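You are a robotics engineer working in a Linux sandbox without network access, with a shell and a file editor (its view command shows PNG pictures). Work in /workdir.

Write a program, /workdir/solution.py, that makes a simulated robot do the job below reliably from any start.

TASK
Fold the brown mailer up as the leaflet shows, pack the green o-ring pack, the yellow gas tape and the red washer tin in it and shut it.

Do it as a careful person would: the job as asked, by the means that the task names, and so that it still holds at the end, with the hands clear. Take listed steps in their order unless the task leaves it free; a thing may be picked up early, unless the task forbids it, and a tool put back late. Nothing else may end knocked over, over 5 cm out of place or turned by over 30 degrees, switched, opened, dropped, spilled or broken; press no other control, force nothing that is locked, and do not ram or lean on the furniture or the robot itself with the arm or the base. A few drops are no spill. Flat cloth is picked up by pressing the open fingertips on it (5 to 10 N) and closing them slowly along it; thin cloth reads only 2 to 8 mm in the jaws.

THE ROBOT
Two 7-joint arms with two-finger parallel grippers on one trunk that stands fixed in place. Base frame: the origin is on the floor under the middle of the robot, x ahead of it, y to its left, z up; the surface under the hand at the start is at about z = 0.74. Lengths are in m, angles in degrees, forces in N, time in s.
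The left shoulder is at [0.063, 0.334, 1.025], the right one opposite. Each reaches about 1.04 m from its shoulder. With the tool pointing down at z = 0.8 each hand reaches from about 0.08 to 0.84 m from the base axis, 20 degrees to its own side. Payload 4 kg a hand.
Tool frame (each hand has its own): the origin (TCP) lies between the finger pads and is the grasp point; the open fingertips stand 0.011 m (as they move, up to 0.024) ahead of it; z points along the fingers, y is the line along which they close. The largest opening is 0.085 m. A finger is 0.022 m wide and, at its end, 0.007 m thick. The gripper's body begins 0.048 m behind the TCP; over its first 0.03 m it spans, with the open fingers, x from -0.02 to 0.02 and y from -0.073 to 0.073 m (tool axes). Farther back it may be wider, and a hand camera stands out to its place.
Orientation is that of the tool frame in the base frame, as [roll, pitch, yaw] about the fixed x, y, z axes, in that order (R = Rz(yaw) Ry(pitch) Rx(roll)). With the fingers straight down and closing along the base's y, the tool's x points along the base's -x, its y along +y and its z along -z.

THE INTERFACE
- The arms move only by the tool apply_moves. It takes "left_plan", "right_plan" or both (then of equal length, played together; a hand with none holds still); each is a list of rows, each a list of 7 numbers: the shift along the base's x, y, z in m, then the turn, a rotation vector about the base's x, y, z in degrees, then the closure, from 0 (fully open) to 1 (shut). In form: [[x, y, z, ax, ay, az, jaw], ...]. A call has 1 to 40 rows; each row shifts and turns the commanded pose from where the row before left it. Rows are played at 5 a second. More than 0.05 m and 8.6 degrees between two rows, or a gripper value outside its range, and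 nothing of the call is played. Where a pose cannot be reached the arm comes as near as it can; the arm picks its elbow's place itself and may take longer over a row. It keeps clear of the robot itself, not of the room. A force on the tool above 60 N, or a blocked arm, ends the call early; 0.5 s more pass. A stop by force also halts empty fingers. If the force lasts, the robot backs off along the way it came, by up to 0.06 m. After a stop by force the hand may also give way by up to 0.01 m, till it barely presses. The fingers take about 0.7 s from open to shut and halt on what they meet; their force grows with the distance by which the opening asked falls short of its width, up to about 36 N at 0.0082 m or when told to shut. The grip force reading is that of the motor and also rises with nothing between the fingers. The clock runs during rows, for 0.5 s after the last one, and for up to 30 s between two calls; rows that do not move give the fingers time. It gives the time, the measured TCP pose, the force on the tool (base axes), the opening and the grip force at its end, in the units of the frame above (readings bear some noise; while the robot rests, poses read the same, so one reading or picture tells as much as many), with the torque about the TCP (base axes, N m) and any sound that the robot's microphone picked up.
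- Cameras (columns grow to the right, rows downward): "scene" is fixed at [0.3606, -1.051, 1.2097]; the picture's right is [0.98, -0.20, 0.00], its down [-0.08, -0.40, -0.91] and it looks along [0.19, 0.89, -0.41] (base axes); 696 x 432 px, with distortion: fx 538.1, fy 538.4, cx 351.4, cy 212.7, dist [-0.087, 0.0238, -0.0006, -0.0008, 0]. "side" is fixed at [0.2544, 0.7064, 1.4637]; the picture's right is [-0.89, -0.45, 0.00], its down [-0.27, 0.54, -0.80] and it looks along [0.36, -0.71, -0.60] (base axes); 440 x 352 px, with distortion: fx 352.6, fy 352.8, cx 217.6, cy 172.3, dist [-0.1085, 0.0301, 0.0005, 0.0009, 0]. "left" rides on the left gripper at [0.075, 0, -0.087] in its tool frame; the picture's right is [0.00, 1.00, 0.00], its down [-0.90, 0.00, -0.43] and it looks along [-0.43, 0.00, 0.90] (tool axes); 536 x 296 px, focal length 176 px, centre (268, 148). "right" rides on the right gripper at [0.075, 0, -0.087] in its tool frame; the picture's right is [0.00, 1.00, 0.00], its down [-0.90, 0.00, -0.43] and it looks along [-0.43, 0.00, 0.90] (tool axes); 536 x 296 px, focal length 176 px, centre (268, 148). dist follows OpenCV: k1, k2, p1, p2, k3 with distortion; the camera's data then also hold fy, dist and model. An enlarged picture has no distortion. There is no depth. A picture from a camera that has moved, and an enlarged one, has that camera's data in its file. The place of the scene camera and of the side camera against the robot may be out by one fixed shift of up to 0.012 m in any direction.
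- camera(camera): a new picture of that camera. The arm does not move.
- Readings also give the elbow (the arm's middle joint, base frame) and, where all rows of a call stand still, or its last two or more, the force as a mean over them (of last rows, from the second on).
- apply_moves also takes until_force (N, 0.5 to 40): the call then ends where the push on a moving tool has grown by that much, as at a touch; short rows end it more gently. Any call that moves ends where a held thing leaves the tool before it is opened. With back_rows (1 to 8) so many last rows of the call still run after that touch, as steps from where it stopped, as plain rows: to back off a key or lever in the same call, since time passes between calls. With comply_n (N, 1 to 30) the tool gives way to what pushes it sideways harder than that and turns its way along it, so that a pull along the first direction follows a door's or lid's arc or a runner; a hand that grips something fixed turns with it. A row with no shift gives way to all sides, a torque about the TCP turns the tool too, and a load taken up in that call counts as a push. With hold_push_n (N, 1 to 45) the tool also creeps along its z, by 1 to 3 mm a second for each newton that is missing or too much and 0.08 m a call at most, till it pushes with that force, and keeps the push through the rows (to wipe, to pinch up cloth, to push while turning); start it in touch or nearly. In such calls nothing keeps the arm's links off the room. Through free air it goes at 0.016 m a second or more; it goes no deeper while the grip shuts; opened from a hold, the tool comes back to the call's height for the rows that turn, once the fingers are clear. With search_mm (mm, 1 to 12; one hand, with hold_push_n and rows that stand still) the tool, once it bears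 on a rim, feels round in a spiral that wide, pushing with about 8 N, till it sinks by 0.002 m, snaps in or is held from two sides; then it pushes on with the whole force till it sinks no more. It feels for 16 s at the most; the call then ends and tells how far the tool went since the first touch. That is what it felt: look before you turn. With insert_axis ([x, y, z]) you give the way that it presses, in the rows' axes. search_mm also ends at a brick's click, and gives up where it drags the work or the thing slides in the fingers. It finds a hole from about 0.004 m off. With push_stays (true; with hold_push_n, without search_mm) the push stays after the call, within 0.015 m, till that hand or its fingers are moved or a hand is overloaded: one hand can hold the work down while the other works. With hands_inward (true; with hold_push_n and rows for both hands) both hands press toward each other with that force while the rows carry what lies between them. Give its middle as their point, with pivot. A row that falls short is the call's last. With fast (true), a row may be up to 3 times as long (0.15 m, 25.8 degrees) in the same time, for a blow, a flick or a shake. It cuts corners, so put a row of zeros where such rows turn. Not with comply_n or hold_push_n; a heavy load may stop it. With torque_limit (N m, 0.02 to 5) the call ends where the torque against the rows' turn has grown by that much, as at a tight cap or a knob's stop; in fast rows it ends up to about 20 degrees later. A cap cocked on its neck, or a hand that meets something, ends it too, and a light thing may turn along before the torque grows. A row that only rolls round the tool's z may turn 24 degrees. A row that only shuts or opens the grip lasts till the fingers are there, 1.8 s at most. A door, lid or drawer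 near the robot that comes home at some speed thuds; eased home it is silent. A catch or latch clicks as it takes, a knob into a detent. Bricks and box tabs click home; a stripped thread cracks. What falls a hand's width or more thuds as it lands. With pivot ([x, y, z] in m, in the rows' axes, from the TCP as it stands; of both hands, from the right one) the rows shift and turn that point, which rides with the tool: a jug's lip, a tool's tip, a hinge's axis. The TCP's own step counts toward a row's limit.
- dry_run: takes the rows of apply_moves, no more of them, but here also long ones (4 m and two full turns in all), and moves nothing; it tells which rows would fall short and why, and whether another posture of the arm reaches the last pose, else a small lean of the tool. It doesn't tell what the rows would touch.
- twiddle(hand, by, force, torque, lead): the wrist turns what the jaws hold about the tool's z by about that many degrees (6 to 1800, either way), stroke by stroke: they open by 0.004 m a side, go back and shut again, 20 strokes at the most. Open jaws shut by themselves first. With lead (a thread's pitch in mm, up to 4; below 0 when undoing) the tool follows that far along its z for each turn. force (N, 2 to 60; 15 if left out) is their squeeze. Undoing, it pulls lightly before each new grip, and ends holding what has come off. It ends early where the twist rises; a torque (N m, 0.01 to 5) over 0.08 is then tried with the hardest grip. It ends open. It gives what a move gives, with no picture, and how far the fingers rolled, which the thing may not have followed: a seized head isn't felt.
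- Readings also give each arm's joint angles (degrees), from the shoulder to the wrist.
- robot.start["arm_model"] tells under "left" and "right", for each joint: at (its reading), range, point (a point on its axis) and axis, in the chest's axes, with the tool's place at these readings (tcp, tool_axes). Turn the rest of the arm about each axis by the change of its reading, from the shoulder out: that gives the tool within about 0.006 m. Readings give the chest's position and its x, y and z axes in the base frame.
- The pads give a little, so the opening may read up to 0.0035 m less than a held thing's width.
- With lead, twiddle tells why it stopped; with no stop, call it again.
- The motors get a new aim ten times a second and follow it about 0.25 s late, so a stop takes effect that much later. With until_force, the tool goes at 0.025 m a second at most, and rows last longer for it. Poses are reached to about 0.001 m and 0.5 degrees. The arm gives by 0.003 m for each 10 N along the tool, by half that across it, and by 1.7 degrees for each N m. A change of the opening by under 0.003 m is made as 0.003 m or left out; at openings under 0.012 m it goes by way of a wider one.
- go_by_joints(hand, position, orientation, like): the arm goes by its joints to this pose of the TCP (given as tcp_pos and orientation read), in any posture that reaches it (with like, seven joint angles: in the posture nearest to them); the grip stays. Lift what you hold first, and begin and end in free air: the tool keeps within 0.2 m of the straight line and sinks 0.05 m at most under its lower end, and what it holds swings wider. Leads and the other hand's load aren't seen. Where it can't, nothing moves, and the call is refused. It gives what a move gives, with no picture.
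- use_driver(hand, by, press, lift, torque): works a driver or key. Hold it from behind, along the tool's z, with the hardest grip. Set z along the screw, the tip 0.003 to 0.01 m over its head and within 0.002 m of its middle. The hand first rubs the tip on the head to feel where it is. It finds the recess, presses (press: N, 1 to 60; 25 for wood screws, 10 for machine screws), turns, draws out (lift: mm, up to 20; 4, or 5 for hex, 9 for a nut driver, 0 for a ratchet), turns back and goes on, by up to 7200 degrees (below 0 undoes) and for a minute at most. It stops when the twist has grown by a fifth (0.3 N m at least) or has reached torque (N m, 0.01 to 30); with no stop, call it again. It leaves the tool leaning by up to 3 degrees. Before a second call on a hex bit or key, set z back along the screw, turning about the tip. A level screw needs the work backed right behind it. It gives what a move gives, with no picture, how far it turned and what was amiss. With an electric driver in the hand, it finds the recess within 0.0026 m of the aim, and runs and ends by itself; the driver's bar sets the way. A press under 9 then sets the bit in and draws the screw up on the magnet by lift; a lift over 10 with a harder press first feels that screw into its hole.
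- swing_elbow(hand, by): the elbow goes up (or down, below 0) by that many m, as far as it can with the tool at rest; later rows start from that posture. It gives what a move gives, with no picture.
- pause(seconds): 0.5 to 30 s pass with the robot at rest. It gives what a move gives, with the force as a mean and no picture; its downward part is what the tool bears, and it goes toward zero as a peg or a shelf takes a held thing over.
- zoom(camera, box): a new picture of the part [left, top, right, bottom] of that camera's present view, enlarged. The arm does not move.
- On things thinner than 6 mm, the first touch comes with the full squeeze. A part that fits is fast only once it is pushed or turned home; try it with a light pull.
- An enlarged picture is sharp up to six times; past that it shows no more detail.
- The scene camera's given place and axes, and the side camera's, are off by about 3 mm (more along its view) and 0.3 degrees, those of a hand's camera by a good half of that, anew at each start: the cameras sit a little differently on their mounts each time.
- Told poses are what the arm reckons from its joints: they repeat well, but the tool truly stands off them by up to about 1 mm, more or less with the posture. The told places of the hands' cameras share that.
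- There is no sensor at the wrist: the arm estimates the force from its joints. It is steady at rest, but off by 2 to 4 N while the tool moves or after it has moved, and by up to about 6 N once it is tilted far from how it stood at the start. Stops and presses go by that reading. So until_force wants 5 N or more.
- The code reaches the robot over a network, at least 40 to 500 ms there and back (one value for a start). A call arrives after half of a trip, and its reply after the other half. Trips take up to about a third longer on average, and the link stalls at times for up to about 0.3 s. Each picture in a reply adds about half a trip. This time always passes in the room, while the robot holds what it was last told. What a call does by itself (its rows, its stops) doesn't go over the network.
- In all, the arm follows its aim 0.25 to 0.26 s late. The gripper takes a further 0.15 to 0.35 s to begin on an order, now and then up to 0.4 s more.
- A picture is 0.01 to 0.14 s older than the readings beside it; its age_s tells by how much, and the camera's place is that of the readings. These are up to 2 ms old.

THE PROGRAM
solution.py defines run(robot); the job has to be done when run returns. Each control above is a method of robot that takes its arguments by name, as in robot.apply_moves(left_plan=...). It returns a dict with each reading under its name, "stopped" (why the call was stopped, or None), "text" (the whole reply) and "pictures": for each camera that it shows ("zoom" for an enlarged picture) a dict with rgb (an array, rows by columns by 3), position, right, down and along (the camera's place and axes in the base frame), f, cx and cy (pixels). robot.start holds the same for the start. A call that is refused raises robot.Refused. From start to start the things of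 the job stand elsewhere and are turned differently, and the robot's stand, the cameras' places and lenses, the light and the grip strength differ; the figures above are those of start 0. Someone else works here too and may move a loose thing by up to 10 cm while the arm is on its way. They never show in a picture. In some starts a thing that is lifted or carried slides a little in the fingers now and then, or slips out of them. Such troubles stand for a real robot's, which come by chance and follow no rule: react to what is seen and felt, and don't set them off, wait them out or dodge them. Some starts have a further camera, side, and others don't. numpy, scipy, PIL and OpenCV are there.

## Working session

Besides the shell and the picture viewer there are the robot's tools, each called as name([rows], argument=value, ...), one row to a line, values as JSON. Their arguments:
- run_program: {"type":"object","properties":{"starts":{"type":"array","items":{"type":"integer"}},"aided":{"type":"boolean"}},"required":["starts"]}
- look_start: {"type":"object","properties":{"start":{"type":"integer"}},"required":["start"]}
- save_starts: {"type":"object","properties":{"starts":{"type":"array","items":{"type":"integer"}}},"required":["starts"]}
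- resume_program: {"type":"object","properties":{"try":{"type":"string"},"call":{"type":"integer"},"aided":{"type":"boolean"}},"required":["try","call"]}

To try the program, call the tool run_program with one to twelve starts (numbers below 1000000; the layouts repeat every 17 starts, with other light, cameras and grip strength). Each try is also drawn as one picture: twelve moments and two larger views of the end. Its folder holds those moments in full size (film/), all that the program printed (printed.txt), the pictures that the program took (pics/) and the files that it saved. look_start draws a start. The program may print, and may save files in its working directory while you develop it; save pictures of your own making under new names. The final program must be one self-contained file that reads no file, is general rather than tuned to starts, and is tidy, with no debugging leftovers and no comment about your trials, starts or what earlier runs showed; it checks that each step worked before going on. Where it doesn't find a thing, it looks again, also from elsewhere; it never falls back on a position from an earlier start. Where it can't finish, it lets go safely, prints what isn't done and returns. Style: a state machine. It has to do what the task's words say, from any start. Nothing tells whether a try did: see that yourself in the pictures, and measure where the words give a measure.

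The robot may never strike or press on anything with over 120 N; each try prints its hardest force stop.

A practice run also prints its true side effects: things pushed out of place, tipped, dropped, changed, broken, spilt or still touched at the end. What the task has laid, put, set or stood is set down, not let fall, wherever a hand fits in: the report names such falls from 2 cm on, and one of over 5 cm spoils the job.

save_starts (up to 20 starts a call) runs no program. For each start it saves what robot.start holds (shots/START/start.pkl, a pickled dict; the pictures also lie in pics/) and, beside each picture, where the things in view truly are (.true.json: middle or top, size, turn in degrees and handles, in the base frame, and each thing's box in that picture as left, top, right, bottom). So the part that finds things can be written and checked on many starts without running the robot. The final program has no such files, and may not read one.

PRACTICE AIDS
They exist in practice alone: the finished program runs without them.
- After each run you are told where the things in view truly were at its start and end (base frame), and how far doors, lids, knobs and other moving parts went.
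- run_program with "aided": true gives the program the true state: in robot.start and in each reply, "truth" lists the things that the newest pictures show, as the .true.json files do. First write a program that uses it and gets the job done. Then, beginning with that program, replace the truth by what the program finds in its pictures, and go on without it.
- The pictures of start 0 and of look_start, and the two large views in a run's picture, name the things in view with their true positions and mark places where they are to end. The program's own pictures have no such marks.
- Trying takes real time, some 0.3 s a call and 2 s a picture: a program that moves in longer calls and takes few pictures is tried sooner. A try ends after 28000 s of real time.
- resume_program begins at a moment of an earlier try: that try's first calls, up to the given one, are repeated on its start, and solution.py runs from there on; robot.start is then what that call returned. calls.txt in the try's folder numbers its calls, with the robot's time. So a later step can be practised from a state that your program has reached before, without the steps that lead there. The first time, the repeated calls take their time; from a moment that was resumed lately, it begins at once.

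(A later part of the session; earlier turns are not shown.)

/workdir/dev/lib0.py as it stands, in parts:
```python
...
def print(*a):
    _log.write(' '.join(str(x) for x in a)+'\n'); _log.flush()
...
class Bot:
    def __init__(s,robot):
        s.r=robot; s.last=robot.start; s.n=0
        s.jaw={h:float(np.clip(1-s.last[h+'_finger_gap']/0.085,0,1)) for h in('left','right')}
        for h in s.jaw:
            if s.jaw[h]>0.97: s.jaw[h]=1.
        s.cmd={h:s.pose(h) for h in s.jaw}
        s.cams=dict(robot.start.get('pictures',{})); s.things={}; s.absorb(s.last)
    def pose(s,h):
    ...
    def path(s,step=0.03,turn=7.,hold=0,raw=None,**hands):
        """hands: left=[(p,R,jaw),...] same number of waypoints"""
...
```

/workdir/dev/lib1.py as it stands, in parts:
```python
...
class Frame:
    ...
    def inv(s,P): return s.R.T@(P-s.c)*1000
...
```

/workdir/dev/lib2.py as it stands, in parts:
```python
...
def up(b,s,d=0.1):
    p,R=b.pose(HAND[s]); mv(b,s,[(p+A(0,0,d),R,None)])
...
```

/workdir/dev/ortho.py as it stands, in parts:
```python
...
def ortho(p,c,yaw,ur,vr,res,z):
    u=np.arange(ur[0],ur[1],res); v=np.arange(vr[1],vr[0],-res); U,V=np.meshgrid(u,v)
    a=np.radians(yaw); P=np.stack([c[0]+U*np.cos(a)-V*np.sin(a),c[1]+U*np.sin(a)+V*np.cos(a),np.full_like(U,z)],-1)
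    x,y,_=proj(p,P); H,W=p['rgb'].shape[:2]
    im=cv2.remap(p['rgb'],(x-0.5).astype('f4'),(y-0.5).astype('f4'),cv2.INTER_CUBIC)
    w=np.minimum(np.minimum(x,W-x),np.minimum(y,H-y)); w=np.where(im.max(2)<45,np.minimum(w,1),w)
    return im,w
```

View /tmp/v.png

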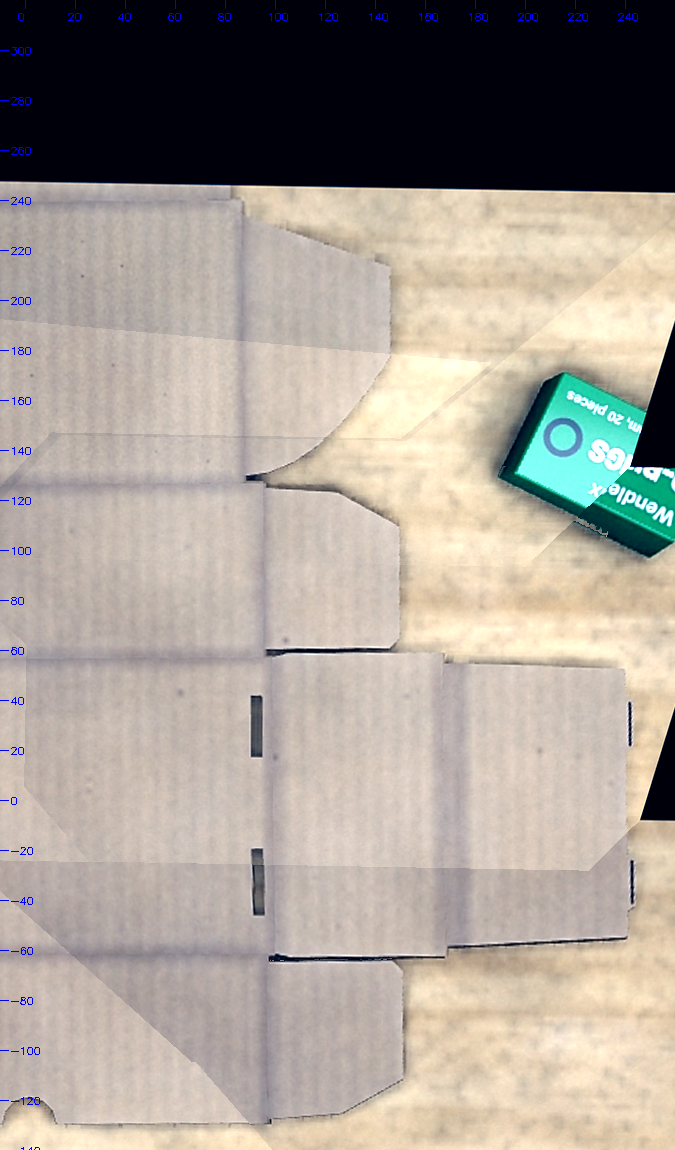

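```bash
cd /workdir; python3 - <<'E'
import sys,pickle,numpy as np,cv2,glob,json
sys.path.insert(0,'dev'); from ortho import *
from PIL import Image
tiles=[];t2=[]
for k in range(17):
    s=pickle.load(open(f'shots/{k}/start.pkl','rb')); P=s['pictures']
    best=None
    for n in('left','right'):
        p={a:(np.array(b) if isinstance(b,list) else b) for a,b in P[n].items()}
        im,w=ortho(p,(0,0),-90,(-0.9,0.9),(0.15,1.1),0.0045,0.742)
        if best is None: best=im.copy(); bw=w
        else: m=w>bw; best[m]=im[m]; bw=np.maximum(bw,w)
    f=cv2.GaussianBlur(best.astype('f4'),(0,0),0.8)+2
    C=np.log((f[...,0]+f[...,1])/2/f[...,2]); c0=np.median(C[70:150,80:320])
    g=np.clip((C-c0)*500+150,0,255).astype('u1')
    for y in(-0.5,0,0.5): x=int((0.9-y)/0.0045); best[:,x]=(0,0,255)
    for X in(0.4,0.8): y=int((1.1-X)/0.0045); best[y]=(0,0,255)
    cv2.putText(best,str(k),(3,15),0,0.6,(255,255,255),2)
    tiles.append(best); t2.append(g)
tiles+=[tiles[0]*0]*3
Image.fromarray(np.vstack([np.hstack(tiles[i:i+4]) for i in range(0,20,4)])).save('/tmp/v.png')
Image.fromarray(np.vstack([np.hstack(t2[i:i+4]) for i in range(0,12,4)])).save('/tmp/w.png')
E
```

```text
(no output)
```

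View /tmp/v.png

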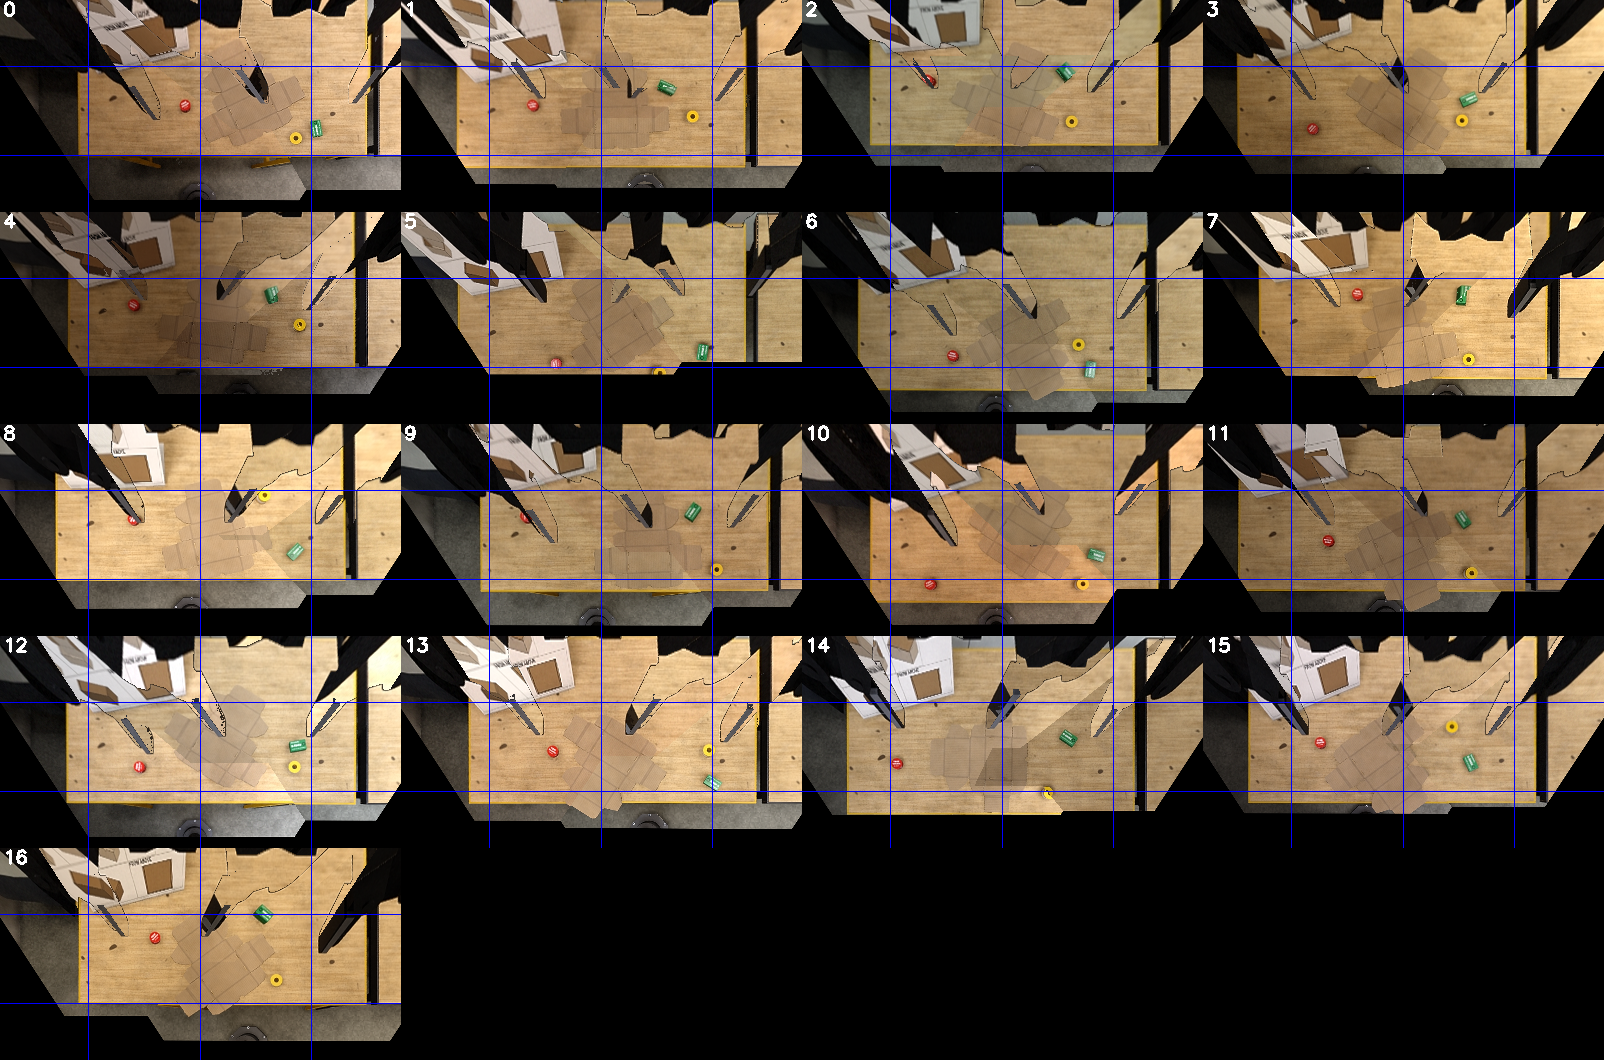

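View /tmp/w.png

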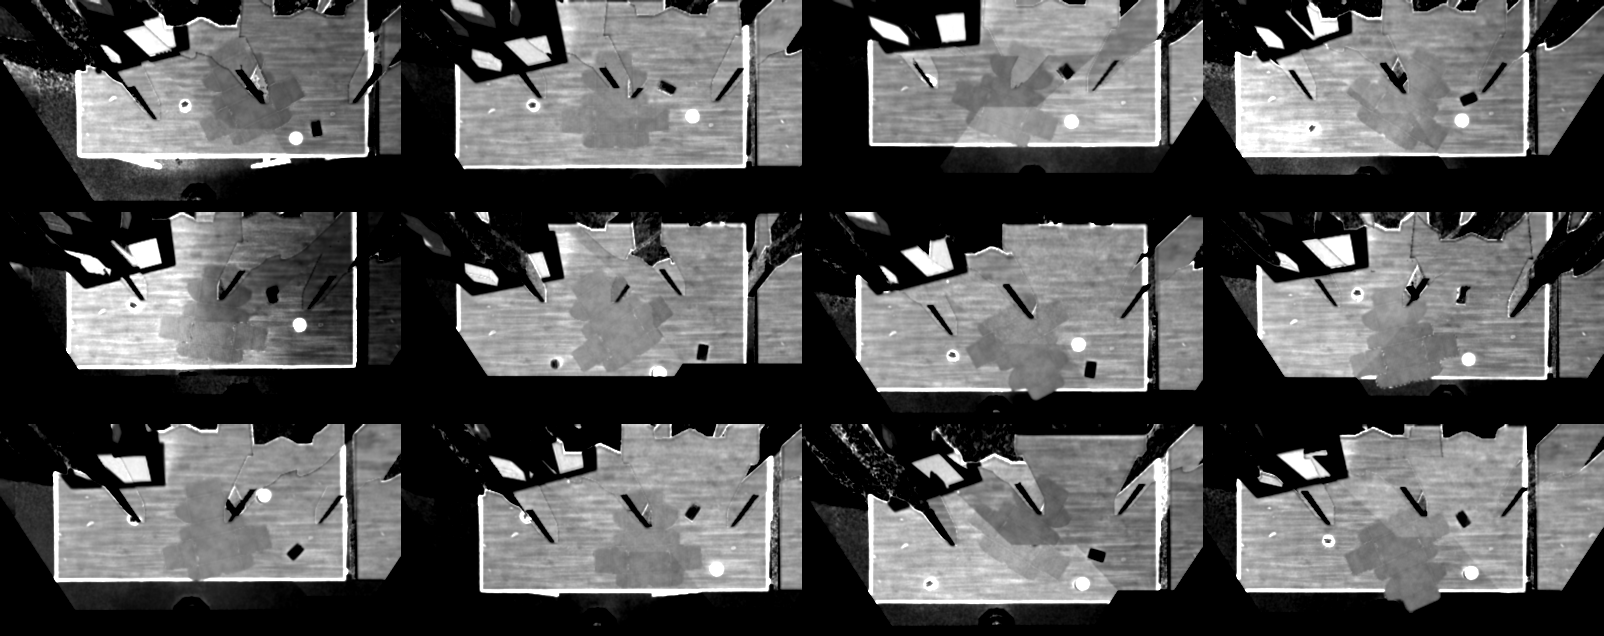

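```bash
cd /workdir; head -c 1500 runs/042_start1/calls.txt | tail -c 700; echo; grep -i "stop\|left the" runs/042_start1/calls.txt | tail -4 | cut -c1-400; cat runs/*/log.txt | grep -o "\['.*" | sed 's/[0-9.]\+/N/g' | cut -c1-230 | sort | uniq -c | sort -rn | head -30; cat runs/042_start1/pics/*zoom.json | head -c 600; cat dev/off.py
```

```text
 apply_moves
38 87.6 s apply_moves
39 89.4 s apply_moves
40 94.6 s apply_moves
41 96.8 s apply_moves
42 98.0 s apply_moves
43 100.8 s apply_moves
44 101.9 s apply_moves
45 104.5 s apply_moves
46 114.9 s go_by_joints
47 117.5 s apply_moves
48 120.0 s apply_moves
49 126.8 s apply_moves
50 128.4 s apply_moves
51 129.8 s apply_moves
52 131.2 s apply_moves
53 132.6 s apply_moves
54 137.6 s apply_moves
55 139.7 s apply_moves
56 141.7 s apply_moves
57 141.8 s camera
58 141.9 s zoom
59 149.6 s go_by_joints
60 152.2 s apply_moves
61 154.7 s apply_moves
62 161.5 s apply_moves
63 163.1 s apply_moves
64 164.6 s apply_moves
65 165.9 s apply_moves
66 167.5 s apply_moves
67 172.5 s apply_moves
68 174.9 s a
      7 ['stops so far: N, the hardest at N N', 'stopped in row N (right hand): the force on the tool passed its limit at N N (the readings are from after the stop); the commande']
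      5 ['stops so far: N, the hardest at N N']
      5 ['right hand out of reach, approached as far as the arm can: row N (row N: joint N at its end (N is at the shoulder); short by N']
      2 ['stops so far: N, the hardest at N N', 'stopped in row N (right hand): the force on the tool passed its limit at N N (the readings are from after the stop); the command']
      2 ['stopped in row N (left hand): the held thing left the tool; the commanded pose is now the measured one']
      2 ['left hand out of reach, approached as far as the arm can: row N (row N: the arm is stretched; short by N m and N degrees)']
      2 ['heard: click, click']
{"position": [0.4507, -0.8757, 1.1325], "right": [0.9881, -0.1538, 0.0], "down": [-0.0552, -0.3547, -0.9333], "along": [0.1436, 0.9222, -0.359], "f": 1274.4, "cx": 422.3, "cy": 278.5, "age_s": 0.037}{"position": [0.4507, -0.8757, 1.1325], "right": [0.9881, -0.1538, 0.0], "down": [-0.0552, -0.3547, -0.9333], "along": [0.1436, 0.9222, -0.359], "f": 1274.4, "cx": 422.3, "cy": 278.5, "age_s": 0.025}{"position": [0.4507, -0.8757, 1.1325], "right": [0.9881, -0.1538, 0.0], "down": [-0.0552, -0.3547, -0.9333], "along": [0.1436, 0.9222, -0.359], "f": 1274.4, "cx": 422.3, "cy": 278.5, "age_s": 0.025}{"pimport builtins,sys
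src=''.join(open('/workdir/dev/'+f).read() for f in('lib0.py','kin.py','lib1.py','lib2.py','steps.py')).replace("_log=open('log.txt','w')","_log=sys.stdout")
exec(src)
class B: pass
b=B(); b.arms={h:Arm(MODEL[h],A(0,0,1.0248)) for h in('left','right')}
F=Frame((0.49,0),-90)
def shape(gap):
    g=gap/2; z=reach(gap); P=[]
    for sx in(-1,1):
        for sy in(-1,1):
            P+=[(sx*11,sy*(g+7),z),(sx*13.5,sy*(g+32),z-51),(sx*9,sy*(62+7*gap/85),-64-23*gap/85)]
    P+=[(-55,y,zz) for y in(-22,22) for zz in(-56,-101)]+[(x,y,zz) for x in(60,100) for y in(-45,45) for zz in(-87,-120)]
    P+=[(45*np.cos(a),45*np.sin(a),zz) for a in np.arange(8)*np.pi/4 for zz in(-90,-150,-310)]
    return np.array(P)
def low(w):
    P=w[0]*1000+shape(85*(1-w[2]))@w[1].T; i=P[:,2].argmin(); return f'{P[i,2]-740:.1f}/{i}'
def track(s,wps,q=None,every=1,flip=False):
    arm=b.arms[HAND[s]]; q=arm.best(*wps[0][:2],flip)[0] if q is None else q
    for i,w in enumerate(wps):
        q,e,P=arm.ik(w[0],w[1],q,n=25)
        if i%every==0: print(i,q.round(0),round(e*1000,1),'elbow',P[3].round(2),'low',low(w))
```

```bash
mkdir -p /workdir/src; cd /workdir/src; cat > a_head.py <<'E'
"""Fold a roll-end mailer up from its flat blank, pack three things in it and shut it.

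Lengths are in mm and angles in degrees; only the class Rig speaks to the robot, in metres.
The mailer's frame has its origin on the table under the middle of the floor panel, u to the
right, v towards the lid and w up. Moves are written for the right hand on the right half of
the mailer and mirrored for the left. The states of the job are the methods of the class Job.
"""
import re
from collections import namedtuple

import cv2
import numpy as np
from scipy.spatial.transform import Rotation

TABLE = 740.0
RIGHT, LEFT = 1, -1
SIDES = (RIGHT, LEFT)
FRONT, BACK = -1, 1
HAND = {RIGHT: "right", LEFT: "left"}
END = {FRONT: "front", BACK: "back"}


class Setback(Exception):
    """A step did not work; the job looks again and decides anew."""


# --------------------------------------------------------------------------------- geometry

def vec(*values):
    return np.array(values, float)


def unit(v):
    return v / np.linalg.norm(v, axis=-1, keepdims=True)


def cos_sin(angle):
    return np.cos(np.radians(angle)), np.sin(np.radians(angle))


def wrap(angle):
    return (angle + 180.0) % 360.0 - 180.0


def turn(axis, angle):
    return Rotation.from_rotvec(np.asarray(axis, float) * angle, degrees=True).as_matrix()


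def turn_between(a, b):
    """Rotation vector, in degrees, that takes orientation a to orientation b."""
    return Rotation.from_matrix(b @ a.T).as_rotvec(degrees=True)


def nearest_rotation(m):
    u, _, vt = np.linalg.svd(m)
    return u @ vt


def steps(first, last, most):
    """Evenly spaced values after first up to last, no further apart than most."""
    return np.linspace(first, last, int(np.ceil(abs(last - first) / most)) + 1)[1:]


X, Y, Z = np.eye(3)


class Place:
    """A frame on the table top."""

    def __init__(self, x, y, yaw):
        self.x, self.y, self.yaw = float(x), float(y), float(yaw)
        self.origin = vec(x, y, TABLE)
        self.axes = turn(Z, yaw)

    def to_base(self, points):
        return np.asarray(points, float) @ self.axes.T + self.origin

    def from_base(self, points):
        return (np.asarray(points, float) - self.origin) @ self.axes

    def moved(self, dx, dy, dyaw):
        return Place(self.x + dx, self.y + dy, self.yaw + dyaw)

    def offset_to(self, other):
        return vec(other.x - self.x, other.y - self.y, wrap(other.yaw - self.yaw))

E
cat > b_model.py <<'E'

# ------------------------------------------------------------------------------- the mailer

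CARD = 2.8
HALF = CARD / 2
Panel = namedtuple("Panel", "parent outline edges")


def blank_panels():
    """The panels of the flat blank, parents first. Each outline begins with its crease;
    edges tells for each of its sides whether it is that crease (h), cut (c) or neither."""
    panels = {
        "floor": Panel(None, [(-98, -59), (98, -59), (98, 59), (-98, 59)], "----"),
        "front wall": Panel("floor", [(-95.5, -59), (95.5, -59), (95.5, -127.7), (11, -127.7),
                                      (-11, -127.7), (-95.5, -127.7)], "h-c-c-"),
        "back wall": Panel("floor", [(-95.5, 59), (95.5, 59), (95.5, 128), (-95.5, 128)], "h---"),
        "lid": Panel("back wall", [(-87, 128), (87, 128), (87, 242), (-87, 242)], "h---"),
        "tuck": Panel("lid", [(-83, 242), (83, 242), (82, 288), (77, 300), (65, 305), (-65, 305),
                              (-77, 300), (-82, 288)], "hccccccc"),
    }
    ear = [(95.5, 62), (95.5, 126.5), (126, 124.5), (150, 110.5), (150, 66), (146, 62)]
    for side, hand in HAND.items():
        half = {
            "front ear": Panel("front wall", [(u, -v) for u, v in ear], "hccc-c"),
            "back ear": Panel("back wall", ear, "hccc-c"),
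            "outer": Panel("floor", [(98, -60.5), (98, 60.5), (167, 60.5), (167, -60.5)], "hc-c"),
            "top": Panel(hand + " outer", [(167, -57), (167, 57), (174, 57), (174, -57)], "h---"),
            "inner": Panel(hand + " top", [(174, -56.7), (174, 56.7), (239.5, 54), (239.5, 42),
                                           (239.5, 21), (239.5, -21), (239.5, -42), (239.5, -54)],
                           "hcc-c-cc"),
            "wing": Panel("lid", [(87, 131), (87, 235), (146, 215.5), (146, 179), (130, 160),
                                  (116, 145), (99, 133.5)], "hcccccc"),
        }
        for name, (parent, outline, edges) in half.items():
            panels[f"{hand} {name}"] = Panel(parent, [(side * u, v) for u, v in outline], edges)
    return {name: p._replace(outline=np.c_[p.outline, np.full(len(p.outline), HALF)])
            for name, p in panels.items()}


PANELS = blank_panels()
NAMES = list(PANELS)
PARENT = np.array([NAMES.index(p.parent or "floor") for p in PANELS.values()])


def outward_sides(outline):
    """Outward normals of a convex outline's sides, in its plane."""
    normals = unit(np.cross(np.roll(outline, -1, 0) - outline, Z))
    return normals * np.sign(np.sum(normals * (outline - outline.mean(0)), 1))[:, None]


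OUTWARD = [outward_sides(p.outline) for p in PANELS.values()]
Marks = namedtuple("Marks", "panel point along outward crease")


def edge_marks(spacing=9.0):
    """Points along every crease and cut edge of the blank, by which it is seen."""
    marks = []
    for index, panel in enumerate(PANELS.values()):
        ends = np.roll(panel.outline, -1, 0)
        for a, b, outward, kind in zip(panel.outline, ends, OUTWARD[index], panel.edges):
            count = 0 if kind == "-" else int(np.linalg.norm(b - a) / spacing)
            marks += [(index, a + (b - a) * (k + 0.5) / count, unit(b - a), outward, kind == "h")
                      for k in range(count)]
    return Marks(*map(np.array, zip(*marks)))


MARKS = edge_marks()


class Mailer:
    """Where the mailer is and how far each crease is bent."""

    def __init__(self, place, bends=None):
        self.place = place
        self.bends = bends or dict.fromkeys(NAMES, 0.0)

    def changed(self, shift=(0, 0, 0), bends=()):
        return Mailer(self.place.moved(*shift), {**self.bends, **dict(bends)})

    def frames(self):
        """Rotation and shift of each panel from the flat blank into the base frame."""
        rots, shifts = [self.place.axes], [self.place.origin]
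        for index in range(1, len(NAMES)):
            hinge = PANELS[NAMES[index]].outline[0]
            bend = turn(np.cross(Z, OUTWARD[index][0]), self.bends[NAMES[index]])
            rot, shift = rots[PARENT[index]], shifts[PARENT[index]]
            rots.append(rot @ bend)
            shifts.append(shift + rot @ (hinge - bend @ hinge))
        return np.array(rots), np.array(shifts)

    def locate(self, panels, points):
        rots, shifts = self.frames()
        return np.einsum("nij,nj->ni", rots[panels], points) + shifts[panels]

    def marks_seen_from(self, eye):
        """Panel, point in the blank and direction of the marks that no panel hides from eye.
        The points are moved onto that face or corner of the card which shows the edge."""
        rots, shifts = self.frames()
        eyes = np.einsum("nji,nj->ni", rots, eye - shifts)
        own, parent = MARKS.panel, PARENT[MARKS.panel]
        sight = eyes[own] - MARKS.point
        facing = np.sign(sight[:, 2])
        lift = Z * (facing * (np.sum(sight * MARKS.outward, 1) < 0))[:, None]
        parent_up = np.einsum("nji,nj->ni", rots[own], rots[parent][:, :, 2])
        inside = np.where((facing > 0) & (eyes[parent, 2] > HALF), 1.0, -1.0)
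        corner = inside[:, None] * (Z + parent_up) / np.maximum(1 + parent_up[:, 2:], 0.7)
        points = MARKS.point + HALF * np.where(MARKS.crease[:, None], corner, lift)

        base = np.einsum("nij,nj->ni", rots[own], points) + shifts[own]
        seen = np.ones(len(own), bool)
        for index, panel in enumerate(PANELS.values()):
            start = (base - shifts[index]) @ rots[index]
            ray = unit(eyes[index] - start)
            reach = (HALF - start[:, 2]) / np.where(np.abs(ray[:, 2]) < 1e-6, 1e-6, ray[:, 2])
            hit = start + ray * reach[:, None]
            beyond = hit @ OUTWARD[index].T - np.sum(panel.outline * OUTWARD[index], 1)
            touching = (own == index) | (MARKS.crease & (parent == index))
            seen &= (reach < 0.5) | (beyond.max(1) > np.where(touching, -1.5, 1.0))
        return own[seen], points[seen], MARKS.along[seen]

E
cat > d_rig.py <<'E'

# -------------------------------------------------------------------------------- the robot

OPEN = 85.0
Pose = namedtuple("Pose", "pos rot gap")


def tip_reach(gap):
    """How far the fingertips stand ahead of the TCP at this opening."""
    return np.sqrt(57.0 ** 2 - (gap / 2 - 5.3) ** 2) - 32.75


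def attitude(lean_to, lean, camera):
    """Fingers down with the camera at azimuth camera, the wrist then leant towards lean_to."""
    return turn(turn(Z, lean_to) @ Y, lean) @ turn(Z, camera + 180) @ np.diag([-1.0, 1, -1])


def tip_pose(place, side, point, rot, gap=0.0, finger=0, end=BACK):
    """Pose with the fingertips at point: their middle, or the inner edge of finger +1 or -1
    along the tool's y. Point and rot are mirrored for the left side and for the front end."""
    mirror = np.diag([side, end, 1.0])
    tcp = np.asarray(point, float) - rot @ vec(0, finger * gap / 2, tip_reach(gap))
    return Pose(place.to_base(mirror @ tcp),
                place.axes @ mirror @ rot @ np.diag([1.0, side * end, 1.0]), gap)


def raised(pose, height):
    return pose._replace(pos=pose.pos + height * Z)


class Arm:
    """Kinematics of one arm, to choose postures and to tell what is within reach."""

    def __init__(self, model, chest):
        self.zero = np.array(model["at"])
        self.low, self.high = np.array(model["range"]).T + [[2], [-2]]
        self.points = 1000 * np.array(model["point"]) + chest
        self.axes = unit(np.array(model["axis"]))
        self.cross = np.array([np.cross(np.eye(3), axis) for axis in self.axes])
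        self.tcp = 1000 * np.array(model["tcp"]) + chest
        self.tool = nearest_rotation(np.array(model["tool_axes"]).T)

    def forward(self, joints):
        rot, shift, points, axes = np.eye(3), np.zeros(3), [], []
        for point, axis, cross, c, s in zip(self.points, self.axes, self.cross,
                                            *cos_sin(joints - self.zero)):
            points.append(rot @ point + shift)
            axes.append(rot @ axis)
            bend = np.eye(3) + s * cross + (1 - c) * cross @ cross
            shift, rot = shift + rot @ (point - bend @ point), rot @ bend
        return rot @ self.tcp + shift, rot @ self.tool, np.array(points), np.array(axes)

    def solve(self, pose, joints, rounds=60):
        """Joint angles near joints for pose, elbow up; also the miss and the elbow's height."""
        joints = np.array(joints, float)
        for k in range(rounds):
            tcp, rot, points, axes = self.forward(joints)
            miss = np.r_[(pose.pos - tcp) / 1000, 0.3 * np.radians(turn_between(rot, pose.rot))]
            jacobian = np.r_[np.cross(axes, tcp - points).T / 1000, 0.3 * axes.T]
            inverse = jacobian.T @ np.linalg.inv(jacobian @ jacobian.T + 1e-4 * np.eye(6))
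            wish = np.r_[np.cross(axes[:3], points[3] - points[:3])[:, 2] / 1000, np.zeros(4)]
            wish += 0.6 * (np.exp((self.low - joints) / 8) - np.exp((joints - self.high) / 8))
            wish -= inverse @ (jacobian @ wish)
            change = np.degrees(inverse @ miss + wish * (0.5 if k < rounds - 8 else 0))
            change *= min(1, 15 / max(np.abs(change).max(), 1e-9))
            joints = np.clip(joints + change, self.low, self.high)
        return joints, 1000 * np.linalg.norm(miss), points[3, 2]

    def posture(self, pose, flipped=False):
        """The best joint angles for pose, with the wrist bent the usual or the other way."""
        wrist = pose.pos - 310 * pose.rot[:, 2] - self.points[1]
        heading = np.degrees(np.arctan2(wrist[1], wrist[0])) * self.axes[0, 2]
        found = []
        for roll in (-100, 0, 100):
            for twist, bend in ((110, -60), (-110, -60)) if flipped else ((0, 70), (0, -40)):
                joints, miss, elbow = self.solve(pose, [heading, 30, 0, 90, twist, bend, roll])
                room = min(np.minimum(joints - self.low, self.high - joints).min(), 28)
                cost = miss - elbow / 500 - room / 50 + 2 * ((joints[5] < 0) != flipped)
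                found.append((cost, joints, miss))
        return min(found, key=lambda f: f[0])[1:]


class Rig:
    """Both arms and their cameras."""

    def __init__(self, robot):
        self.robot, self.reading = robot, robot.start
        chest = 1000 * np.array(robot.start["chest position"])
        self.arms = {s: Arm(robot.start["arm_model"][HAND[s]], chest) for s in SIDES}
        self.aim = {s: self.pose(s) for s in SIDES}

    def call(self, name, **arguments):
        try:
            reply = getattr(self.robot, name)(**arguments)
        except self.robot.Refused as refusal:
            raise Setback(f"{name} was refused: {refusal}") from None
        if "left_tcp_pos" in reply:
            self.reading = reply
        return reply

    def read(self, side, name):
        return np.array(self.reading[f"{HAND[side]}_{name}"], float)

    def gap(self, side):
        return 1000 * float(self.read(side, "finger_gap"))

    def pose(self, side):
        rot = Rotation.from_euler("xyz", self.read(side, "orientation"), degrees=True)
        return Pose(1000 * self.read(side, "tcp_pos"), rot.as_matrix(), self.gap(side))

    def lag(self, side):
        """How far the tool stands off its aim, which tells what pushes on it."""
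        return self.pose(side).pos - self.aim[side].pos

    def settle(self, side):
        self.aim[side] = self.pose(side)._replace(gap=self.aim[side].gap)

    def interpolate(self, paths, step, swing):
        """The paths of the hands, in step with each other, cut into one pose per row."""
        rows = {side: [] for side in paths}
        last = {side: self.aim[side] for side in paths}
        for goals in zip(*paths.values()):
            ways = [(side, goal, last[side], turn_between(last[side].rot, goal.rot))
                    for side, goal in zip(paths, goals)]
            count = int(np.ceil(max(max(np.linalg.norm(goal.pos - start.pos) / step,
                                        np.linalg.norm(spin) / swing, 0.5)
                                    for _, goal, start, spin in ways) - 1e-6))
            for side, goal, start, spin in ways:
                rows[side] += [Pose(start.pos + t * (goal.pos - start.pos), turn(spin, t) @ start.rot,
                                    start.gap + t * (goal.gap - start.gap))
                               for t in np.arange(1, count + 1) / count]
                last[side] = goal
        return rows

    def plan(self, side, poses):
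        rows, last = [], self.aim[side]
        for pose in poses:
            rows.append([*((pose.pos - last.pos) / 1000), *turn_between(last.rot, pose.rot),
                         np.clip(1 - pose.gap / OPEN, 0, 1)])
            last = pose
        return np.array(rows).tolist()

    def move_both(self, paths, step=40.0, swing=8.0, rest=1, carrying=False, **options):
        """Plays the paths (side: poses) and returns the robot's words about it. A flap that
        slides out of the fingers stops a call too; then the rest of the path is played."""
        words = ""
        while paths:
            rows = {side: poses + poses[-1:] * rest
                    for side, poses in self.interpolate(paths, step, swing).items()}
            paths = None
            for first in range(0, len(next(iter(rows.values()))), 40):
                part = {side: poses[first:first + 40] for side, poses in rows.items()}
                reply = self.call("apply_moves", **options,
                                  **{HAND[s] + "_plan": self.plan(s, part[s]) for s in part})
                words += reply["text"]
                stop, short = reply["stopped"], "out of reach" in reply["text"]
                row = re.search(r"stopped in row (\d+)", reply["text"])
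                played = int(row.group(1)) if stop and row else 40
                for side, poses in part.items():
                    self.aim[side] = poses[:max(played, 1)][-1]
                    if stop or short or "hold_push_n" in options:
                        self.settle(side)
                if short:
                    raise Setback("a pose was out of reach")
                if not stop:
                    continue
                if "left the tool" in stop and not carrying:
                    paths = {s: poses[first + played - 1:] or poses[-1:] for s, poses in rows.items()}
                    rest = 0
                elif "by as much as was asked" not in stop:
                    raise Setback(stop)
                break
        return words

    def move(self, side, poses, **options):
        return self.move_both({side: poses}, **options)

    def grip(self, side, gap, rest=4, **options):
        return self.move(side, [self.aim[side]._replace(gap=gap)], rest=rest, **options)

    def jump(self, side, pose, joints):
        """Goes by the joints, through free air, to pose in the posture nearest to joints."""
        angles = Rotation.from_matrix(pose.rot).as_euler("xyz", degrees=True)
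        reply = self.call("go_by_joints", hand=HAND[side], position=(pose.pos / 1000).tolist(),
                          orientation=angles.tolist(), like=np.asarray(joints).tolist())
        self.settle(side)
        if reply["stopped"]:
            raise Setback(reply["stopped"])

E
cd ..; python3 - <<'E'
import pickle
s=pickle.load(open('shots/1/start.pkl','rb')); print({k:(v if not isinstance(v,(dict,str)) else type(v)) for k,v in s.items()})
E
grep -n "Refused" -r dev/*.py | head; cat runs/042_start1/printed.txt | head
```

```text
{'stopped': None, 'text': <class 'str'>, 't': 0.0, 'left_tcp_pos': [0.454, 0.0696, 1.0661], 'left_orientation': [180.0, 0.0, 179.9], 'left_ft_force': [0.0, 0.0, 0.0], 'left_wrist_torque': [0.0, 0.0, 0.0], 'left_finger_gap': 0.0853, 'left_finger_force': 0.1, 'left_joint angles': [19.8, 24.1, -21.6, 74.0, 8.7, 83.6, 139.4], 'left_elbow': [0.222, 0.2778, 1.4099], 'right_tcp_pos': [0.4441, -0.313, 1.0799], 'right_orientation': [180.0, 0.0, 179.9], 'right_ft_force': [0.0, 0.0, 0.0], 'right_wrist_torque': [0.0, 0.0, 0.0], 'right_finger_gap': 0.0853, 'right_finger_force': 0.0, 'right_joint angles': [-49.4, 32.8, -87.2, 87.3, 32.7, 90.7, 143.1], 'right_elbow': [0.1962, -0.506, 1.3819], 'chest position': [0.0001, -0.0003, 1.0248], 'chest axes': [[1.0, -0.0002, 0.0], [0.0002, 1.0, 0.0], [0.0, 0.0, 1.0]], 'pictures': <class 'dict'>, 'arm_model': <class 'dict'>}
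```

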